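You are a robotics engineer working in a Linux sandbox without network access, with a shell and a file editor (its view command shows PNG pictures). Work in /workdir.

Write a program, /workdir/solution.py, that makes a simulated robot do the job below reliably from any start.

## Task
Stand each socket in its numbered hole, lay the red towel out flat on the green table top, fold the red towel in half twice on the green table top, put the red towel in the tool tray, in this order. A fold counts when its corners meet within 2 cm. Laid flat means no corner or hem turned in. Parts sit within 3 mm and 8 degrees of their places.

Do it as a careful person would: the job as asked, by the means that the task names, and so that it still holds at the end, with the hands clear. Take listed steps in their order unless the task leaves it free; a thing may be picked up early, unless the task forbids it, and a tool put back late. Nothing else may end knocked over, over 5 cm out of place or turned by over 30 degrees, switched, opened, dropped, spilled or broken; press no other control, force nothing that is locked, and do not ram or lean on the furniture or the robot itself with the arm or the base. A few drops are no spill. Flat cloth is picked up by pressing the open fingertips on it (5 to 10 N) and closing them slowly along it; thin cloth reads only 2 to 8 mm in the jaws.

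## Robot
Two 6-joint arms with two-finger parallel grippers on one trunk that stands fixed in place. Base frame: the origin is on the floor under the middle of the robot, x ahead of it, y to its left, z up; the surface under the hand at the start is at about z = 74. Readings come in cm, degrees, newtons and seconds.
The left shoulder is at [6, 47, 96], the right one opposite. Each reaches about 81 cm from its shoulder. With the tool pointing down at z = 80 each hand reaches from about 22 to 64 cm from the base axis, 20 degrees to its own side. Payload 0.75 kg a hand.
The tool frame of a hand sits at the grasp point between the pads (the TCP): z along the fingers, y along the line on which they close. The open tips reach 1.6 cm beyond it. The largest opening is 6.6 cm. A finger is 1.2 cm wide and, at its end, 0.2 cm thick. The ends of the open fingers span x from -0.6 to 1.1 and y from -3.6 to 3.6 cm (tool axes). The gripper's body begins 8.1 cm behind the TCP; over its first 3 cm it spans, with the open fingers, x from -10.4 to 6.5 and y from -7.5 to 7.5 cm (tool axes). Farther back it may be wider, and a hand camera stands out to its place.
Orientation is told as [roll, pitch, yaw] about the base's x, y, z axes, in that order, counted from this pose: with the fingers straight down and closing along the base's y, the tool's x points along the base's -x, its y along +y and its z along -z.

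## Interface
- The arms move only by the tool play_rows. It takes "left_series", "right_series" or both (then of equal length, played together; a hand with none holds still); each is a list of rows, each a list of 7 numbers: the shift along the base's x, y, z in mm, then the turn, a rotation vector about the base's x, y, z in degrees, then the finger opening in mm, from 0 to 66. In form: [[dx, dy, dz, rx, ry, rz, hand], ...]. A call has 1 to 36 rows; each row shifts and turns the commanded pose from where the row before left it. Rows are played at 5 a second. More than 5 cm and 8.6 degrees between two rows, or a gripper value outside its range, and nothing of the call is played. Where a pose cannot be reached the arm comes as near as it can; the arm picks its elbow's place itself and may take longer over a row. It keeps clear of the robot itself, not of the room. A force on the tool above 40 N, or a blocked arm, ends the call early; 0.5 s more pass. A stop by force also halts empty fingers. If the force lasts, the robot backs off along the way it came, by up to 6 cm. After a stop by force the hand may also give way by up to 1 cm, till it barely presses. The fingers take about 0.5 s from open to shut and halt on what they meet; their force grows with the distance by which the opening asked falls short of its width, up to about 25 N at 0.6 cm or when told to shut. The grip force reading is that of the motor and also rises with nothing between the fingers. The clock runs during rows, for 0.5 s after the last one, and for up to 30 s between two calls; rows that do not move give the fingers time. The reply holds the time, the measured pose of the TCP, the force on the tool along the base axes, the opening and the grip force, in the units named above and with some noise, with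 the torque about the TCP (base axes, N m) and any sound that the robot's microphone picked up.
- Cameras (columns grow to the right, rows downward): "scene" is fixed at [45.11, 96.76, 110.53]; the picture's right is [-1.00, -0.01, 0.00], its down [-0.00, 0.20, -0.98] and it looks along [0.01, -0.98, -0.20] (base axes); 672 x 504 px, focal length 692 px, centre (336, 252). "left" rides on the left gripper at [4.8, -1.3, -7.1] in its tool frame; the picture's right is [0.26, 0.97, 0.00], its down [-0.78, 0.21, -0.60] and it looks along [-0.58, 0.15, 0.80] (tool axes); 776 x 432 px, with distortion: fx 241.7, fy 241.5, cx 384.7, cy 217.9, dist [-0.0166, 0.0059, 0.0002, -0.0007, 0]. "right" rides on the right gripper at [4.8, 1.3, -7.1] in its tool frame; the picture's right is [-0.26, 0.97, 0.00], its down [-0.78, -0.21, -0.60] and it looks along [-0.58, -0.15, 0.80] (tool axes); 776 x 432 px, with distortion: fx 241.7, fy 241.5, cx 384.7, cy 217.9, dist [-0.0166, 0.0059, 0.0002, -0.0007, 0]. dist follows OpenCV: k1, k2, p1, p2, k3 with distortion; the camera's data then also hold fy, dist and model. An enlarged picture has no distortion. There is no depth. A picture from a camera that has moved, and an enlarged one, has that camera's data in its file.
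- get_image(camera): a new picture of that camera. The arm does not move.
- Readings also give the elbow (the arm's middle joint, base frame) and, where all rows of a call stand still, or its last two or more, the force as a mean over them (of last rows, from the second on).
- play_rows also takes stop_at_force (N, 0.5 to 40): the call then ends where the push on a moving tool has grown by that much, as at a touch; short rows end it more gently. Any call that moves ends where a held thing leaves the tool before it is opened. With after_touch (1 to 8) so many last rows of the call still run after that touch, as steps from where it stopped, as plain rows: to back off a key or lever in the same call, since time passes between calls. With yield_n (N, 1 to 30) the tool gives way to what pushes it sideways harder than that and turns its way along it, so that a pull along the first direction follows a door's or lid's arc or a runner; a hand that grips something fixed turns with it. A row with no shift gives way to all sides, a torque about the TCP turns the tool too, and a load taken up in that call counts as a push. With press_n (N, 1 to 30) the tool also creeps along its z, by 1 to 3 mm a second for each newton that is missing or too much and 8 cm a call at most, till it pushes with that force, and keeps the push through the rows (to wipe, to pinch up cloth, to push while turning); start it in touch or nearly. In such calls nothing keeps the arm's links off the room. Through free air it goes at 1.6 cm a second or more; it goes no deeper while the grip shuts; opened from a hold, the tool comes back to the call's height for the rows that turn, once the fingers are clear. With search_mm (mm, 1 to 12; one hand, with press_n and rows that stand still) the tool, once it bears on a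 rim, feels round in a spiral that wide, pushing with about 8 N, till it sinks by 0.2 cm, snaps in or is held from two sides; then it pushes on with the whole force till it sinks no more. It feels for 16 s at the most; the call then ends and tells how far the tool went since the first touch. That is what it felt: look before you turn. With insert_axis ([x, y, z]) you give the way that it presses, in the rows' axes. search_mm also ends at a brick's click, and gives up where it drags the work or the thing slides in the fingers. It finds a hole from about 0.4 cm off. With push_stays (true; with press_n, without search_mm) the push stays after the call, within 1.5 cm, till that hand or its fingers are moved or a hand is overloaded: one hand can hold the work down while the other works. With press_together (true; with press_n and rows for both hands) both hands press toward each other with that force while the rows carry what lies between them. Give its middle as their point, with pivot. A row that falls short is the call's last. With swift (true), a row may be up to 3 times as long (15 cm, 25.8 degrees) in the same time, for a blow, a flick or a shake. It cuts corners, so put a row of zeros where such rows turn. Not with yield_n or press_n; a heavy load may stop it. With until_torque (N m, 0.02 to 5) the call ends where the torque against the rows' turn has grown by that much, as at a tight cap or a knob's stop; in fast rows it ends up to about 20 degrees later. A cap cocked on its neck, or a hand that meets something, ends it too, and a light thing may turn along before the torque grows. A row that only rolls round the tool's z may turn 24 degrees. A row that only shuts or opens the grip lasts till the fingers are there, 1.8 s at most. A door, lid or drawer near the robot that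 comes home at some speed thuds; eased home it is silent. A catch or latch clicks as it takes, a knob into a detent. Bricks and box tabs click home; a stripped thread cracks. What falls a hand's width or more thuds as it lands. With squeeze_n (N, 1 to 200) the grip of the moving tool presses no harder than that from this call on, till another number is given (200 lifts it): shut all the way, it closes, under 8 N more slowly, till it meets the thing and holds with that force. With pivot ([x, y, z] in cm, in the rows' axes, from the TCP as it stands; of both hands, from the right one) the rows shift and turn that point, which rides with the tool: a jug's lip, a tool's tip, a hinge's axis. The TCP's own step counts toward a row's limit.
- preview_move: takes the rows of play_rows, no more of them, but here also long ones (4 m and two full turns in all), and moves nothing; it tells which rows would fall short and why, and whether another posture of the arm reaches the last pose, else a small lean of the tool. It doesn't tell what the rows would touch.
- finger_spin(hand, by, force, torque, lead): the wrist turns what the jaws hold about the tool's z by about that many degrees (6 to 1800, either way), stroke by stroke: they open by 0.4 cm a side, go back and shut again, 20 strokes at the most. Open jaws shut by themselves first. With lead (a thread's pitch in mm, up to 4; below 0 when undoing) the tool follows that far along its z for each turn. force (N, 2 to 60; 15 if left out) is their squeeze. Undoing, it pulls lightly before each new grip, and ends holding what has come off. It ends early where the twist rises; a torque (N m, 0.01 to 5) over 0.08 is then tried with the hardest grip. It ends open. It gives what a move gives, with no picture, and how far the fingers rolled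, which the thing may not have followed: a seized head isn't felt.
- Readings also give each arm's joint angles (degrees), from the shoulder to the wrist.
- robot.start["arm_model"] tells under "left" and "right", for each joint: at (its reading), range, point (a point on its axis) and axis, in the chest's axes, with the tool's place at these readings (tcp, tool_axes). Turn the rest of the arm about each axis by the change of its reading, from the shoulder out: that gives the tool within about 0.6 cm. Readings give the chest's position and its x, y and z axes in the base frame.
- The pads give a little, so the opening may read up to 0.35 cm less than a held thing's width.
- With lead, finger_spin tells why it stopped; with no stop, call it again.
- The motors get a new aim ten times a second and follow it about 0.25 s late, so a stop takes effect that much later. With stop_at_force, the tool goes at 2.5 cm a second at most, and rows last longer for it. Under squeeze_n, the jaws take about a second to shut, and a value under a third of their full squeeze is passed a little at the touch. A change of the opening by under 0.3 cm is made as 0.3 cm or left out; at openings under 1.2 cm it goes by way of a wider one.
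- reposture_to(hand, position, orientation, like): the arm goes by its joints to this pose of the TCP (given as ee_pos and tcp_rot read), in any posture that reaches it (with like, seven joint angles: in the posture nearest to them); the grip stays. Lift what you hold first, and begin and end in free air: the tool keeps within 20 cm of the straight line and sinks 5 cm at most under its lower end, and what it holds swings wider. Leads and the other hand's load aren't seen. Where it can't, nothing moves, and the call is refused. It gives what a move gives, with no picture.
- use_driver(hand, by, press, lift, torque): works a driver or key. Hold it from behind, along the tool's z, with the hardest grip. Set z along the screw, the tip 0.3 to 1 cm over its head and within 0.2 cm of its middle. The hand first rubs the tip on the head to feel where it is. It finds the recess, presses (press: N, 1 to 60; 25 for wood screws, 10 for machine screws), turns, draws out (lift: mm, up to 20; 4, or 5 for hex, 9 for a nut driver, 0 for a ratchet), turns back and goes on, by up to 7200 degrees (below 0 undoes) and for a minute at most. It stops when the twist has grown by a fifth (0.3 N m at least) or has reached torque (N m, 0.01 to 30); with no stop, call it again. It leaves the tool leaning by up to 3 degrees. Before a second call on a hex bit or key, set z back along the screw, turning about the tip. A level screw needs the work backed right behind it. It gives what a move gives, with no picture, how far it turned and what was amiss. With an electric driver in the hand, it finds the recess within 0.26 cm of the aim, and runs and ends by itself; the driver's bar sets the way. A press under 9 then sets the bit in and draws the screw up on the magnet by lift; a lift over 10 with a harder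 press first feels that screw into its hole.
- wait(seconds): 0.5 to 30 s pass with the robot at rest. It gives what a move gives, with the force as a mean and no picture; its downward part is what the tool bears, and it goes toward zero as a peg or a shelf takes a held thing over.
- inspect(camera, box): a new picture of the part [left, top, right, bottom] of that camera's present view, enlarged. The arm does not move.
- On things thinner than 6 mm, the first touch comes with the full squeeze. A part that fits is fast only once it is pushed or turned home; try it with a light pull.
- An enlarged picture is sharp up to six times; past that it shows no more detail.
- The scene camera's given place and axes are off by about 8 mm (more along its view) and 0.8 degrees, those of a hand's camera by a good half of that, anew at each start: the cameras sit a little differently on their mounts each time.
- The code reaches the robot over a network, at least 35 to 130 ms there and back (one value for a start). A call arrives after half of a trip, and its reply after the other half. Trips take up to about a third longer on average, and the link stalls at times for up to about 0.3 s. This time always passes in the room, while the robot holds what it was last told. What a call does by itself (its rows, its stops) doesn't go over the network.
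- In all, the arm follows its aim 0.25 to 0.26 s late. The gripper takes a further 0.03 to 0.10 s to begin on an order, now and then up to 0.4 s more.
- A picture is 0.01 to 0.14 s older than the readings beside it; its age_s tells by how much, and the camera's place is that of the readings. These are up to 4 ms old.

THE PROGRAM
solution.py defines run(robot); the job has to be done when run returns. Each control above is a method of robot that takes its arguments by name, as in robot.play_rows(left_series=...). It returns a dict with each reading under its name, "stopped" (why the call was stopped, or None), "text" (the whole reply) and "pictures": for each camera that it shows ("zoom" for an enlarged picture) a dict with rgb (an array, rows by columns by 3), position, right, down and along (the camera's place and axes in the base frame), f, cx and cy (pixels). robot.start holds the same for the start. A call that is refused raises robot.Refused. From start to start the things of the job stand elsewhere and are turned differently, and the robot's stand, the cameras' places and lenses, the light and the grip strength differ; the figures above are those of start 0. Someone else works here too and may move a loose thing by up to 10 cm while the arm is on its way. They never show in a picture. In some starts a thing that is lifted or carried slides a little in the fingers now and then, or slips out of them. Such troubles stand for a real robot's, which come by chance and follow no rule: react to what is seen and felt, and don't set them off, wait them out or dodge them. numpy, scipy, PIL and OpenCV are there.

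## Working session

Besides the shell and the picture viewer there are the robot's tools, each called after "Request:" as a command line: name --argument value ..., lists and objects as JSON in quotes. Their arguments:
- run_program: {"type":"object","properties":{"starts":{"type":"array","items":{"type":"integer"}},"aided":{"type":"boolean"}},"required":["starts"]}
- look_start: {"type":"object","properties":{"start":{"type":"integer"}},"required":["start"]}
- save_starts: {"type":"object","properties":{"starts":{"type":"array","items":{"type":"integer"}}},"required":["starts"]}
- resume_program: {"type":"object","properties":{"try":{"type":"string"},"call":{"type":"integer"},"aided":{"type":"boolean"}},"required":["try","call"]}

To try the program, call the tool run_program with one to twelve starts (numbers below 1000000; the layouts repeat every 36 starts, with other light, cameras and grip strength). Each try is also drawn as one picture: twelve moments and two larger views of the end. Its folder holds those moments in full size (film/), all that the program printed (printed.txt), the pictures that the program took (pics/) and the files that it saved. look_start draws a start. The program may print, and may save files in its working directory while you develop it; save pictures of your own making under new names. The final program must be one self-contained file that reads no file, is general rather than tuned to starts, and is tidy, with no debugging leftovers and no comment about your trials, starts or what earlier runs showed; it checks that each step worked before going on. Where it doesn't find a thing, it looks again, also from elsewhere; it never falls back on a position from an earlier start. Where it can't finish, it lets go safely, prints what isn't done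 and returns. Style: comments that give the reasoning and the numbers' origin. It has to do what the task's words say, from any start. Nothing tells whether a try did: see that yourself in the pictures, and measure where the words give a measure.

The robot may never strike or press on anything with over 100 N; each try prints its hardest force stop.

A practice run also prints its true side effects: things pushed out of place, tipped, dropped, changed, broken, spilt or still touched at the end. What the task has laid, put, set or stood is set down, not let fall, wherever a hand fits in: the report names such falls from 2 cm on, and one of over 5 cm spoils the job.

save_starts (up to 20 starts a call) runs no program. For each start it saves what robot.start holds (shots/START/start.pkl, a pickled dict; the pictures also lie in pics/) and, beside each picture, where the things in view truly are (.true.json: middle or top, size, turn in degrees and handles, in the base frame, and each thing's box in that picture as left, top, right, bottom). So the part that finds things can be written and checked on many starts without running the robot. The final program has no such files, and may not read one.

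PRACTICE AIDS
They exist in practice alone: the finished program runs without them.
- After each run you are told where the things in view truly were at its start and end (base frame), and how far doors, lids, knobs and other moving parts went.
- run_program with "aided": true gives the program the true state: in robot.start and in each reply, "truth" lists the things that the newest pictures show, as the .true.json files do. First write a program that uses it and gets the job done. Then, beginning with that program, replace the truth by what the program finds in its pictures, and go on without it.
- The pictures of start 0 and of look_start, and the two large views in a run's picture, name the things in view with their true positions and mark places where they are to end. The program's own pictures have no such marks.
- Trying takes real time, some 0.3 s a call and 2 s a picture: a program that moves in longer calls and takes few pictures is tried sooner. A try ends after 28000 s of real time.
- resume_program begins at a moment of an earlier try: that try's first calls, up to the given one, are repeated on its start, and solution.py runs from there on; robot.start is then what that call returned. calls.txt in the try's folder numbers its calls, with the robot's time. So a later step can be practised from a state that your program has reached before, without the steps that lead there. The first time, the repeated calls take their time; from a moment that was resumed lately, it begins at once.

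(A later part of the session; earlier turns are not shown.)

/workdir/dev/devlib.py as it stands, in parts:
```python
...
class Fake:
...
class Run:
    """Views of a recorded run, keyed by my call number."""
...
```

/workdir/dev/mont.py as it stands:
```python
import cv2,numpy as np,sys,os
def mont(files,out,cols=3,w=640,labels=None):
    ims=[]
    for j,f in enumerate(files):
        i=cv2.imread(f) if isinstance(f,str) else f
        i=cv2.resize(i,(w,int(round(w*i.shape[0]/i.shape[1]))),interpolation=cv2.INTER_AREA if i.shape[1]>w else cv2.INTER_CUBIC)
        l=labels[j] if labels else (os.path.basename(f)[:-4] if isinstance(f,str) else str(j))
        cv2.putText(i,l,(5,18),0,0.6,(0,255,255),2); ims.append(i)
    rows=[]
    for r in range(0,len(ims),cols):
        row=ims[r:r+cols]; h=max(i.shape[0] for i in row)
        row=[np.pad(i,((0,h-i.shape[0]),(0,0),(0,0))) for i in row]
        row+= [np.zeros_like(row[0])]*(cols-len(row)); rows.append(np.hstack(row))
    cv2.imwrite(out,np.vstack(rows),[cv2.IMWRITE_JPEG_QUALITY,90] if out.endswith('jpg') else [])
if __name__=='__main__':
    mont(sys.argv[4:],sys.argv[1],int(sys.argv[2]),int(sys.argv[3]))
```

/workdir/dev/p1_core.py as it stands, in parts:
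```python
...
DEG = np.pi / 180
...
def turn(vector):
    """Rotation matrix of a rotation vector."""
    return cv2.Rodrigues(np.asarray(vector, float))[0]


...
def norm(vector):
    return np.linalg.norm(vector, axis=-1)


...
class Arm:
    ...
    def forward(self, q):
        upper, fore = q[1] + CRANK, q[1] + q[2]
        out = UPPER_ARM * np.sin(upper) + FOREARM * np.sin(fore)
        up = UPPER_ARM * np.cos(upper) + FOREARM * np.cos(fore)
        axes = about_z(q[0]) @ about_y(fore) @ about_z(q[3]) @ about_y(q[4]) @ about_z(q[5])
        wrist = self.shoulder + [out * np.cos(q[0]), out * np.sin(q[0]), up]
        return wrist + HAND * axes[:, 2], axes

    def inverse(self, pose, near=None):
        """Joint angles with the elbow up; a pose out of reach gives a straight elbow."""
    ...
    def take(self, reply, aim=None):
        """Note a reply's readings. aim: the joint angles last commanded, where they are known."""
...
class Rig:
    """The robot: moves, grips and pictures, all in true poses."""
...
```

```bash
cd /workdir/dev; cat > t_lag.py <<'E'
from devlib import *
from p1_core import *
import sys
np.set_printoptions(precision=2,suppress=True,linewidth=200)
for name in sys.argv[1:]:
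    r=Run(name); st=r.log[0][2]; R=Rig(Fake(st)).right
    p,a=R.forward(R.read); prev=R.read.copy(); qa=prev.copy()
    print(name)
    for c,(n,k,rep) in enumerate(r.log):
        if n!='play_rows': continue
        if 'press_n' in k: break
        hist=[]
        for row in k['right_series']:
            p=p+np.array(row[:3])/10; a=turn(np.array(row[3:6])*DEG)@a; qa=R.inverse((p,a),qa); hist.append(qa)
        R.take(rep); q=R.read
        arm=R.forward(q)[0]
        print(c,len(hist),'R %.0f z %.1f'%(norm(arm[:2]-[6,-47]),arm[2]),'q',(q/DEG)[[1,2,4]].round(0),'dq',((q-prev)/DEG)[[0,1,2,4]],'aim-q',((qa-q)/DEG)[[0,1,2,4]],'aim-pos',p-arm); prev=q
E
python3 t_lag.py 007_start4 007_start1 007_start10
```

```text
007_start4
1 12 R 39 z 94.5 q [ 26.  79. 101.] dq [ -6.81  32.97 -32.75  24.96] aim-q [-0.3   0.43 -0.62  0.32] aim-pos [ 0.17 -0.29 -0.03]
4 12 R 32 z 92.9 q [  8. 107.  80.] dq [  3.21 -17.99  28.17 -20.33] aim-q [ 0.35 -1.42  0.45 -0.55] aim-pos [-0.    0.06  0.57]
7 20 R 49 z 94.2 q [ 47.  41. 112.] dq [ -4.61  38.81 -65.59  31.82] aim-q [-0.11  0.43 -1.41  0.84] aim-pos [ 0.15 -0.15  0.3 ]
10 13 R 56 z 88.8 q [40. 63. 68.] dq [  5.04  -7.45  22.18 -43.94] aim-q [-0.02 -2.21 -0.44  0.29] aim-pos [0.31 0.22 2.39]
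13 22 R 51 z 90.2 q [27. 84. 56.] dq [ 20.49 -13.11  20.64 -12.1 ] aim-q [ 0.58 -1.98 -0.33  0.23] aim-pos [0.14 0.27 1.94]
16 15 R 58 z 88.1 q [49. 46. 81.] dq [ 26.01  22.93 -37.87  25.  ] aim-q [ 0.03  0.68 -2.06  1.25] aim-pos [0.03 0.34 0.4 ]
19 12 R 43 z 90.9 q [ 15. 101.  57.] dq [-34.64 -34.64  54.34 -23.8 ] aim-q [ 0.12 -1.54 -0.11  0.33] aim-pos [0.08 0.01 1.21]
20 11 R 40 z 83.7 q [ 16. 124.  36.] dq [ 10.59   0.82  23.55 -21.6 ] aim-q [-0.19  0.45  0.1  -0.22] aim-pos [-0.19 -0.11 -0.42]
22 4 R 40 z 80.0 q [ 22. 124.  31.] dq [-0.57  5.98  0.28 -5.15] aim-q [-0.32  0.44 -0.55 -0.38] aim-pos [ 0.19  0.04 -0.19]
23 3 R 40 z 78.5 q [ 24. 124.  30.] dq [-0.02  2.71 -0.04 -1.12] aim-q [-0.44  0.31 -0.8  -0.67] aim-pos [ 0.35  0.15 -0.07]
25 2 R 40 z 78.5 q [ 24. 124.  29.] dq [-0.09  0.03 -0.05 -0.17] aim-q [-0.35  0.28 -0.75 -0.5 ] aim-pos [ 0.25  0.14 -0.08]
27 4 R 40 z 83.1 q [ 17. 124.  34.] dq [-0.09 -7.66 -0.6   4.58] aim-q [-0.26 -1.8  -0.95  0.18] aim-pos [0.82 0.27 1.59]
28 12 R 68 z 81.0 q [61. 41. 50.] dq [-27.19  44.49 -82.32  15.94] aim-q [-0.16  0.75 -3.51  2.1 ] aim-pos [ 0.6  -0.18  1.14]
30 1 R 68 z 79.5 q [63. 41. 48.] dq [-0.03  1.9  -0.57 -1.75] aim-q [ 0.11  0.77 -3.38  1.52] aim-pos [0.74 0.02 1.12]
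31 1 R 68 z 79.5 q [63. 40. 48.] dq [ 0.06  0.18 -0.46  0.15] aim-q [ 0.2  -1.31 -2.68  1.34] aim-pos [1.04 0.04 3.19]
32 1 R 68 z 79.7 q [63. 40. 48.] dq [ 0.17 -0.04 -0.09  0.03] aim-q [ 0.13 -2.16 -2.13  1.15] aim-pos [1.06 0.08 3.86]
33 1 R 68 z 79.9 q [63. 41. 48.] dq [-0.06 -0.43  0.42 -0.36] aim-q [-0.05 -2.55 -2.18  1.36] aim-pos [ 1.08 -0.11  4.33]
35 5 R 68 z 79.7 q [63. 41. 47.] dq [-0.06  0.03  0.66 -1.39] aim-q [-0.01 -0.36 -1.05  0.51] aim-pos [ 0.39 -0.06  1.07]
007_start1
1 12 R 39 z 94.3 q [ 27.  79. 101.] dq [-16.07  48.94 -34.26  10.83] aim-q [-0.    0.14 -0.66  0.45] aim-pos [ 0.15 -0.11  0.2 ]
4 12 R 32 z 92.8 q [  8. 107.  80.] dq [  3.58 -18.41  28.38 -20.51] aim-q [ 0.53 -1.34  0.21 -0.19] aim-pos [0.   0.16 0.65]
7 20 R 49 z 94.0 q [ 48.  41. 113.] dq [ -4.79  39.57 -66.51  32.78] aim-q [ 0.03 -0.21 -0.6   0.41] aim-pos [ 0.06 -0.05  0.47]
10 13 R 56 z 88.6 q [40. 63. 68.] dq [  5.1   -7.8   22.67 -44.38] aim-q [ 0.13 -2.33 -0.14  0.11] aim-pos [0.27 0.16 2.35]
13 22 R 51 z 90.2 q [26. 84. 56.] dq [ 20.31 -13.48  20.93 -12.66] aim-q [ 0.6  -2.27  0.17 -0.16] aim-pos [0.02 0.3  1.95]
16 15 R 58 z 87.9 q [49. 47. 81.] dq [ 26.29  23.03 -37.6   25.04] aim-q [ 0.16  0.31 -1.77  1.12] aim-pos [-0.05  0.39  0.62]
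19 12 R 44 z 91.0 q [ 15. 101.  56.] dq [-34.43 -34.88  54.03 -25.04] aim-q [-0.   -1.69 -0.26  0.21] aim-pos [0.2  0.02 1.42]
20 12 R 38 z 83.3 q [ 15. 124.  38.] dq [  8.87   0.07  22.89 -17.38] aim-q [ 0.01  0.42 -0.31  0.23] aim-pos [-0.03  0.05 -0.19]
22 4 R 38 z 79.6 q [ 20. 124.  34.] dq [ 0.12  5.53  0.95 -4.84] aim-q [-0.28  0.48 -0.28 -0.83] aim-pos [ 0.23  0.11 -0.24]
23 3 R 38 z 78.1 q [ 23. 124.  30.] dq [-0.36  2.68 -0.17 -3.19] aim-q [-0.21  0.47 -0.97 -0.47] aim-pos [0.6  0.28 0.01]
24 1 R 38 z 78.2 q [ 23. 124.  30.] dq [ 0.03  0.05 -0.23  0.06] aim-q [-0.    0.01 -1.07  0.02] aim-pos [0.6  0.38 0.32]
26 2 R 38 z 78.3 q [ 23. 124.  31.] dq [ 0.06 -0.    0.01  0.05] aim-q [-0.06  0.01 -1.08 -0.03] aim-pos [0.5  0.4  0.26]
28 4 R 38 z 82.8 q [ 16. 123.  36.] dq [ 0.05 -7.31 -0.9   5.78] aim-q [-0.12 -1.84 -1.21  0.52] aim-pos [0.9  0.4  1.67]
29 12 R 67 z 81.4 q [63. 37. 57.] dq [-25.32  47.   -86.47  20.32] aim-q [ 0.03  0.24 -2.74  1.31] aim-pos [0.6  0.01 1.35]
31 1 R 67 z 80.4 q [63. 39. 53.] dq [-0.01  0.25  1.87 -3.64] aim-q [ 0.27 -0.68 -1.82  0.95] aim-pos [0.61 0.12 1.88]
32 1 R 67 z 79.7 q [63. 40. 52.] dq [ 0.34  0.08  1.02 -0.72] aim-q [ 0.15 -1.42 -2.22  1.37] aim-pos [0.85 0.07 2.95]
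33 3 R 68 z 80.8 q [63. 38. 53.] dq [-0.02 -0.09 -1.61  1.09] aim-q [-0.07 -1.85 -2.02  1.02] aim-pos [ 0.91 -0.07  3.4 ]
34 1 R 68 z 80.5 q [63. 38. 53.] dq [-0.05 -0.02  0.47 -0.45] aim-q [-0.11 -2.52 -1.2   0.75] aim-pos [ 0.84 -0.1   3.68]
36 5 R 67 z 79.1 q [63. 41. 50.] dq [-0.2  -0.02  2.84 -2.72] aim-q [ 0.05 -0.43 -1.64  0.98] aim-pos [ 0.52 -0.04  1.44]
37 4 R 67 z 78.8 q [62. 43. 48.] dq [ 0.12 -0.53  1.96 -2.32] aim-q [ 0.1   0.73 -1.52  0.82] aim-pos [0.21 0.05 0.02]
39 2 R 67 z 78.5 q [62. 44. 47.] dq [-0.    0.1   0.36 -0.56] aim-q [ 0.1   0.63 -1.88  1.38] aim-pos [0.23 0.05 0.29]
40 5 R 67 z 83.1 q [59. 40. 55.] dq [ 0.   -2.99 -3.34  7.74] aim-q [ 0.1  -2.35 -2.31  1.38] aim-pos [0.89 0.07 4.11]
42 18 R 39 z 85.6 q [ 18. 109.  55.] dq [ -0.34 -41.38  69.05   0.45] aim-q [-0.38 -1.85 -0.08  0.38] aim-pos [ 0.15 -0.08  1.23]
44 5 R 39 z 80.8 q [ 22. 114.  45.] dq [ -1.04   4.07   4.57 -10.59] aim-q [-0.49  0.38 -0.12 -0.6 ] aim-pos [ 0.07 -0.07 -0.28]
45 4 R 38 z 78.0 q [ 26. 114.  42.] dq [-0.12  4.23  0.04 -3.01] aim-q [-0.48  0.2  -0.88 -0.61] aim-pos [ 0.68 -0.11  0.1 ]
46 1 R 39 z 78.1 q [ 26. 114.  42.] dq [ 0.   -0.03 -0.21 -0.07] aim-q [-0.3  -1.8  -1.21  0.01] aim-pos [ 1.32 -0.01  1.6 ]
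47 1 R 39 z 78.3 q [ 26. 113.  42.] dq [ 0.04 -0.02 -0.58  0.25] aim-q [-0.29 -1.89 -0.93 -0.14] aim-pos [1.18 0.02 1.56]
48 1 R 39 z 78.4 q [ 26. 114.  42.] dq [-0.01 -0.28  0.37 -0.55] aim-q [-0.52 -1.74 -0.29 -0.13] aim-pos [ 0.64 -0.1   1.21]
50 2 R 39 z 78.4 q [ 26. 114.  41.] dq [-0.04 -0.05  0.01 -0.02] aim-q [-0.48 -1.69 -0.3  -0.1 ] aim-pos [ 0.66 -0.17  1.21]
52 4 R 39 z 83.2 q [ 20. 112.  49.] dq [ 0.04 -6.15 -2.05  7.31] aim-q [-0.51 -2.09 -0.67  0.07] aim-pos [ 0.76 -0.17  1.66]
53 19 R 52 z 82.8 q [34. 86. 46.] dq [ 10.61  14.57 -25.4   -2.61] aim-q [ 0.07  0.1  -1.56  1.16] aim-pos [0.5  0.13 0.65]
55 3 R 52 z 80.2 q [36. 89. 41.] dq [ 0.78  1.76  2.53 -4.69] aim-q [ 0.2   0.05 -0.36  0.26] aim-pos [0.11 0.09 0.11]
56 1 R 52 z 79.7 q [36. 90. 40.] dq [ 0.1   0.03  1.29 -1.33] aim-q [ 0.23 -1.96 -0.57  0.57] aim-pos [0.66 0.23 2.02]
57 3 R 52 z 80.7 q [35. 90. 40.] dq [ 0.08 -1.1  -0.01  0.21] aim-q [ 0.19 -2.1  -1.67  0.95] aim-pos [1.2  0.33 2.73]
58 1 R 52 z 81.1 q [35. 89. 41.] dq [-0.01 -0.14 -0.74  0.69] aim-q [-0.04 -2.18 -1.17  0.37] aim-pos [1.11 0.12 2.6 ]
60 6 R 52 z 80.4 q [35. 90. 39.] dq [-0.02  0.54  0.8  -2.23] aim-q [-0.06  0.69 -0.27 -0.09] aim-pos [ 0.02 -0.08 -0.48]
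007_start10
1 12 R 39 z 94.6 q [ 26.  79. 101.] dq [ -1.57  35.24 -16.55   6.51] aim-q [ 0.08  0.93 -1.44  0.53] aim-pos [ 0.45  0.02 -0.05]
4 12 R 32 z 93.2 q [  8. 107.  80.] dq [  3.52 -17.85  27.02 -20.35] aim-q [ 0.46 -1.09  0.08 -0.07] aim-pos [0.01 0.17 0.58]
7 20 R 49 z 94.2 q [ 47.  41. 112.] dq [ -4.45  39.11 -65.11  32.17] aim-q [-0.17  1.   -2.53  1.45] aim-pos [ 0.27 -0.14  0.34]
10 13 R 56 z 88.9 q [40. 63. 68.] dq [  5.11  -7.34  21.64 -43.87] aim-q [-0.22 -2.11 -0.52  0.28] aim-pos [ 0.36 -0.05  2.35]
13 22 R 52 z 90.3 q [27. 84. 56.] dq [ 20.24 -13.12  20.69 -12.11] aim-q [ 0.2  -2.11 -0.06  0.01] aim-pos [0.19 0.07 1.93]
16 15 R 58 z 87.9 q [50. 46. 81.] dq [ 26.22  22.94 -37.36  24.67] aim-q [-0.2  -0.14 -0.74  0.42] aim-pos [0.06 0.16 0.52]
19 12 R 43 z 91.1 q [ 14. 101.  58.] dq [-36.06 -35.32  54.52 -22.81] aim-q [-0.38 -1.08 -0.64  0.19] aim-pos [ 0.44 -0.16  1.14]
20 10 R 38 z 82.9 q [ 16. 118.  40.] dq [  0.89   1.72  17.37 -18.59] aim-q [-0.31  0.72 -0.22 -0.22] aim-pos [ 0.04 -0.07 -0.41]
22 4 R 38 z 79.4 q [ 21. 119.  34.] dq [ 0.2   5.05  1.11 -5.69] aim-q [-0.62  0.7  -0.32 -0.52] aim-pos [ 0.13 -0.1  -0.39]
23 3 R 39 z 78.0 q [ 23. 119.  31.] dq [-0.2   2.28 -0.1  -2.59] aim-q [-0.65  0.71 -0.98 -0.57] aim-pos [ 0.66 -0.06 -0.14]
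24 1 R 39 z 78.1 q [ 23. 119.  31.] dq [ 0.02  0.02 -0.11 -0.46] aim-q [-0.7  -0.36 -1.15 -0.15] aim-pos [ 0.97 -0.03  0.65]
25 1 R 39 z 78.1 q [ 23. 119.  31.] dq [-0.1  -0.02 -0.17  0.29] aim-q [-0.65 -1.33 -1.14  0.11] aim-pos [1.12 0.08 1.29]
27 2 R 39 z 78.2 q [ 23. 119.  31.] dq [-0.09 -0.05 -0.08  0.17] aim-q [-0.55 -1.28 -1.06 -0.06] aim-pos [1.11 0.12 1.24]
29 4 R 39 z 82.7 q [ 17. 118.  39.] dq [-0.01 -6.62 -1.1   7.44] aim-q [-0.54 -1.58 -1.44  0.44] aim-pos [1.08 0.19 1.62]
30 9 R 55 z 82.2 q [41. 74. 53.] dq [ -9.18  24.7  -43.61  13.8 ] aim-q [-0.32  0.5  -2.23  1.13] aim-pos [ 0.77 -0.15  0.66]
32 3 R 56 z 80.3 q [43. 75. 50.] dq [-0.04  1.82  0.62 -2.9 ] aim-q [ 0.02  0.45 -1.01  0.55] aim-pos [ 0.29 -0.05  0.06]
33 1 R 56 z 80.1 q [43. 75. 49.] dq [ 0.3   0.02  0.42 -0.59] aim-q [ 0.07 -1.54 -0.78  0.49] aim-pos [0.68 0.1  1.89]
34 1 R 56 z 80.0 q [43. 75. 49.] dq [ 0.15 -0.03  0.18 -0.16] aim-q [-0.03 -2.35 -0.75  0.61] aim-pos [0.82 0.1  2.65]
35 1 R 56 z 80.5 q [42. 76. 49.] dq [ 0.03 -0.67  0.3   0.06] aim-q [-0.3  -2.46 -1.07  1.14] aim-pos [ 0.85 -0.1   2.9 ]
37 5 R 56 z 80.1 q [43. 76. 47.] dq [-0.25  0.24  0.57 -1.88] aim-q [-0.17  0.46 -0.83  0.48] aim-pos [ 0.22 -0.13 -0.04]
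```

```bash
cd /workdir/runs; for s in 1 5 4 10 27 28 9 2; do echo == $s; grep -h -e '] socket' -e pushed -e searched -e '] bottom' 007_start$s/notes.txt | sed 's/\[c[^]]*\] //' | awk '/^socket/{printf "\n%s t%s R%s ",$2,$4,$8;next}{printf "%s ",$0}' | sed 's/  */ /g' | cut -c1-210; echo; done
```

```text
== 1
tray [ 38.64 -46.77 1.62] sockets [ 43.95 -53.39 2.06] [ 32.59 -38.61 2.38] [ 38.52 -46.25 2.51] [ 33.47 -53.98 2.99] [ 43.1 -38.54 3.55] [2, 2, 2, 3, 2] 
4 t25.00 R67.45 pushed [-0.29 -0.07 -0.23] [ 4.4 0.4 -0.1] bottom [-0.28 -0.07 -1.55] [-0.3 -0.4 7.8] 
0 t15.00 R52.15 pushed [0.22 0.03 0.94] [-1.7 -0.4 7.4] searched [-0.24 0.88 -1.23] [0.3 1. 3. ] bottom [-0.2 0.87 -1.3 ] [-12.3 -2.9 15.1] 
2 t15.00 R58.86 pushed [-0.31 0.1 -0.41] [-0.2 -0.1 0.6] bottom [-0.2 0.09 -1.61] [-3.5 -1.6 14. ] 
3 t15.00 R63.10 pushed [-0.16 -0.05 0.55] [-0.8 0.4 0.8] bottom [-0.12 -0.07 -1.6 ] [ 3.5 -0.2 13.3] 
1 t15.00 R55.73 pushed [-0.27 -0.08 -0.54] [-4.8 -0.3 13.5] bottom [-0.01 -0.04 -1.99] [-1.7 -1.2 21.9] 

== 5
tray [ 40.71 -47.32 1.47] sockets [ 45.06 -54.54 2.03] [ 35.98 -38.31 2.28] [ 40.77 -46.7 2.49] [ 34.61 -53.61 2.92] [ 46.38 -39.72 3.48] [2, 2, 3, 2, 2] 
4 t20.00 R66.23 pushed [ 0.07 -0.11 1. ] [8.3 2.4 8.2] searched [ 0.43 0.16 -1.56] [2.3 1.5 4.1] bottom [ 0.68 0.21 -1.59] [-15.1 -4.1 11. ] 
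0 t20.00 R66.27 pushed [-0.03 -0.03 0.13] [ 2.8 -1.1 0.6] bottom [ 0.34 0.01 -1.23] [ 3.2 -1.5 14.5] 
2 t20.00 R66.14 pushed [ 0.24 -0.02 1.36] [-12.8 -1. -0.1] searched [ 0.52 -0.45 -0.1 ] [-9.4 0.4 5.7] bottom [ 1.15 -0.59 -0.17] [-15.4 -0.4 17.7] 
3 t20.00 R66.40 pushed [ 0.02 -0.21 1.06] [-5.1 -1.7 3.9] searched [ 0.21 0.08 -0.24] [ 6.9 4.3 11.2] bottom [ 0.59 0. -0.26] [-16.3 0.9 18.4] 
1 t20.00 R65.66 pushed [-0.35 0.11 -0.51] [-0.5 0.9 5.5] bottom [-0.27 0.1 -1.55] [ 2.5 0.5 11.5] 

== 4
tray [ 40.18 -45.84 1.62] sockets [ 45.24 -52.51 2.03] [ 34.3 -37.29 2.32] [ 40.02 -45.14 2.48] [ 34.73 -52.77 2.94] [ 44.8 -37.54 3.52] [2, 2, 2, 2, 2] 
4 t30.00 R68.82 pushed [ 0.1 -0.05 0.79] [ 1.7 -0.3 -0.1] searched [ 0.5 -0.27 -1.67] [14.1 -0.8 8.4] bottom [ 0.42 -0.3 -1.65] [-9. 0. 13.5] 
0 t35.00 R69.52 pushed [0.13 0.11 1.17] [2. 0.4 0.9] searched [ 0.45 0.31 -0.84] [-4.2 -1.6 3.1] bottom [ 0.94 0.45 -0.83] [-13.5 -4.7 13.2] 
2 t30.00 R68.51 pushed [ 0.11 -0.15 0.94] [3.9 0.4 3. ] searched [ 0.34 -0.16 -0.1 ] [11.8 1.1 10.2] bottom [ 0.68 -0.15 -0.11] [-17. -2.2 19. ] 
3 t35.00 R69.33 pushed [0.17 0.03 0.94] [2.3 0.2 7.6] searched [-0.23 -0.05 -1.48] [-7.6 0.1 2.9] bottom [-0.18 -0.06 -1.46] [-13.7 -1.8 4.6] 
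1 t30.00 R69.22 pushed [-0.23 -0.07 -0.6 ] [-4.8 -1. 13.4] bottom [-0. -0. -1.75] [-0.8 0.6 18.7] 

== 10
tray [ 40.51 -47.67 1.68] sockets [ 45.92 -54.02 2. ] [ 34.22 -39.56 2.31] [ 40.32 -47.06 2.48] [ 35.49 -54.9 2.93] [ 44.63 -39.23 3.4 ] [2, 2, 2, 3, 1] 
4 t15.00 R56.34 pushed [ 0.08 -0.04 0.84] [-0.3 -0.1 7.9] searched [ 0.12 -0.01 -1.63] [2.3 0.4 4.6] bottom [ 0.23 -0.03 -1.65] [-11.7 -2.2 13.8] 
2 t15.00 R54.61 pushed [ 0.06 -0.11 0.88] [-1.3 -1.2 12.4] searched [-0.4 -0.08 -1.15] [-0.9 0.5 4.1] bottom [-0.27 -0.1 -1.15] [-11.1 0.6 9.4] 

== 27
tray [ 38.45 -48.39 1.57] sockets [ 43.34 -55.14 2.05] [ 38.5 -47.73 2.26] [ 32.98 -39.71 2.26] [ 32.85 -55.03 2.95] [ 43.47 -40.35 3.42] [2, 2, 2, 3, 2] 
4 t25.00 R66.65 pushed [ 0.09 -0.07 0.8 ] [ 3.8 -0.3 2.6] searched [ 0.22 0.03 -1.71] [-5. -0.8 2.2] bottom [ 0.28 0.03 -1.71] [-12.9 -2.3 6.4] 

== 28
tray [ 43.94 -48.08 1.57] sockets [ 48.94 -54.97 2.11] [ 38.53 -39.54 2.3 ] [ 44.04 -47.51 2.54] [ 38.43 -54.9 2.99] [ 49.01 -40.1 3.53] [2, 2, 2, 3, 2] 
4 t20.00 R65.32 pushed [-0.22 -0. -0.18] [ 7.5 1.4 -1.9] bottom [-0.11 -0.03 -1.57] [3.9 0.3 9.8] 

== 9
tray [ 41.81 -48.67 1.57] sockets [ 46.85 -55.35 2.06] [ 36.17 -40.13 2.31] [ 41.74 -48.01 2.51] [ 36.38 -55.5 2.97] [ 46.65 -40.5 3.49] [2, 2, 2, 3, 2] 
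4 t15.00 R58.86 pushed [0.32 0.11 1.01] [ 2.8 -0.4 6.5] searched [-0.13 -0.08 -0.63] [-0.8 0.4 2.7] bottom [ 0.04 -0.03 -1.16] [-9.6 -1.6 6. ] 

== 2
tray [ 41.1 -48.6 1.57] sockets [ 46.2 -55.49 2.11] [ 35.86 -40. 2.37] [ 41.32 -48.03 2.56] [ 35.73 -55.44 3.03] [ 46.31 -40.64 3.54] [2, 2, 3, 3, 2] 
4 t15.00 R63.41 pushed [-0.3 -0.01 0.03] [-3.2 0.3 -1.1] bottom [-0.37 -0.01 -1.85] [-0.1 0.1 5.9] 
```

```bash
cd /workdir/dev; python3 - <<'E'
from devlib import *
from mont import mont
import re
ims=[]
for name in ('007_start1','007_start5'):
    r=Run(name); txt=open(r.d+'/notes.txt').read()
    for blk in txt.split('] socket ')[1:(4 if name[-1]=='1' else 3)]:
        cs=[int(x) for x in re.findall(r'\[c(\d+) [^\]]*\] settled',blk)]
        for c in (cs[0]+3,cs[0]+6,cs[1]+1): ims.append(r.V[c].rgb[90:250,295:465,::-1])
mont(ims,'/workdir/v/m1.jpg',6,330)
E
```

```text
(no output)
```

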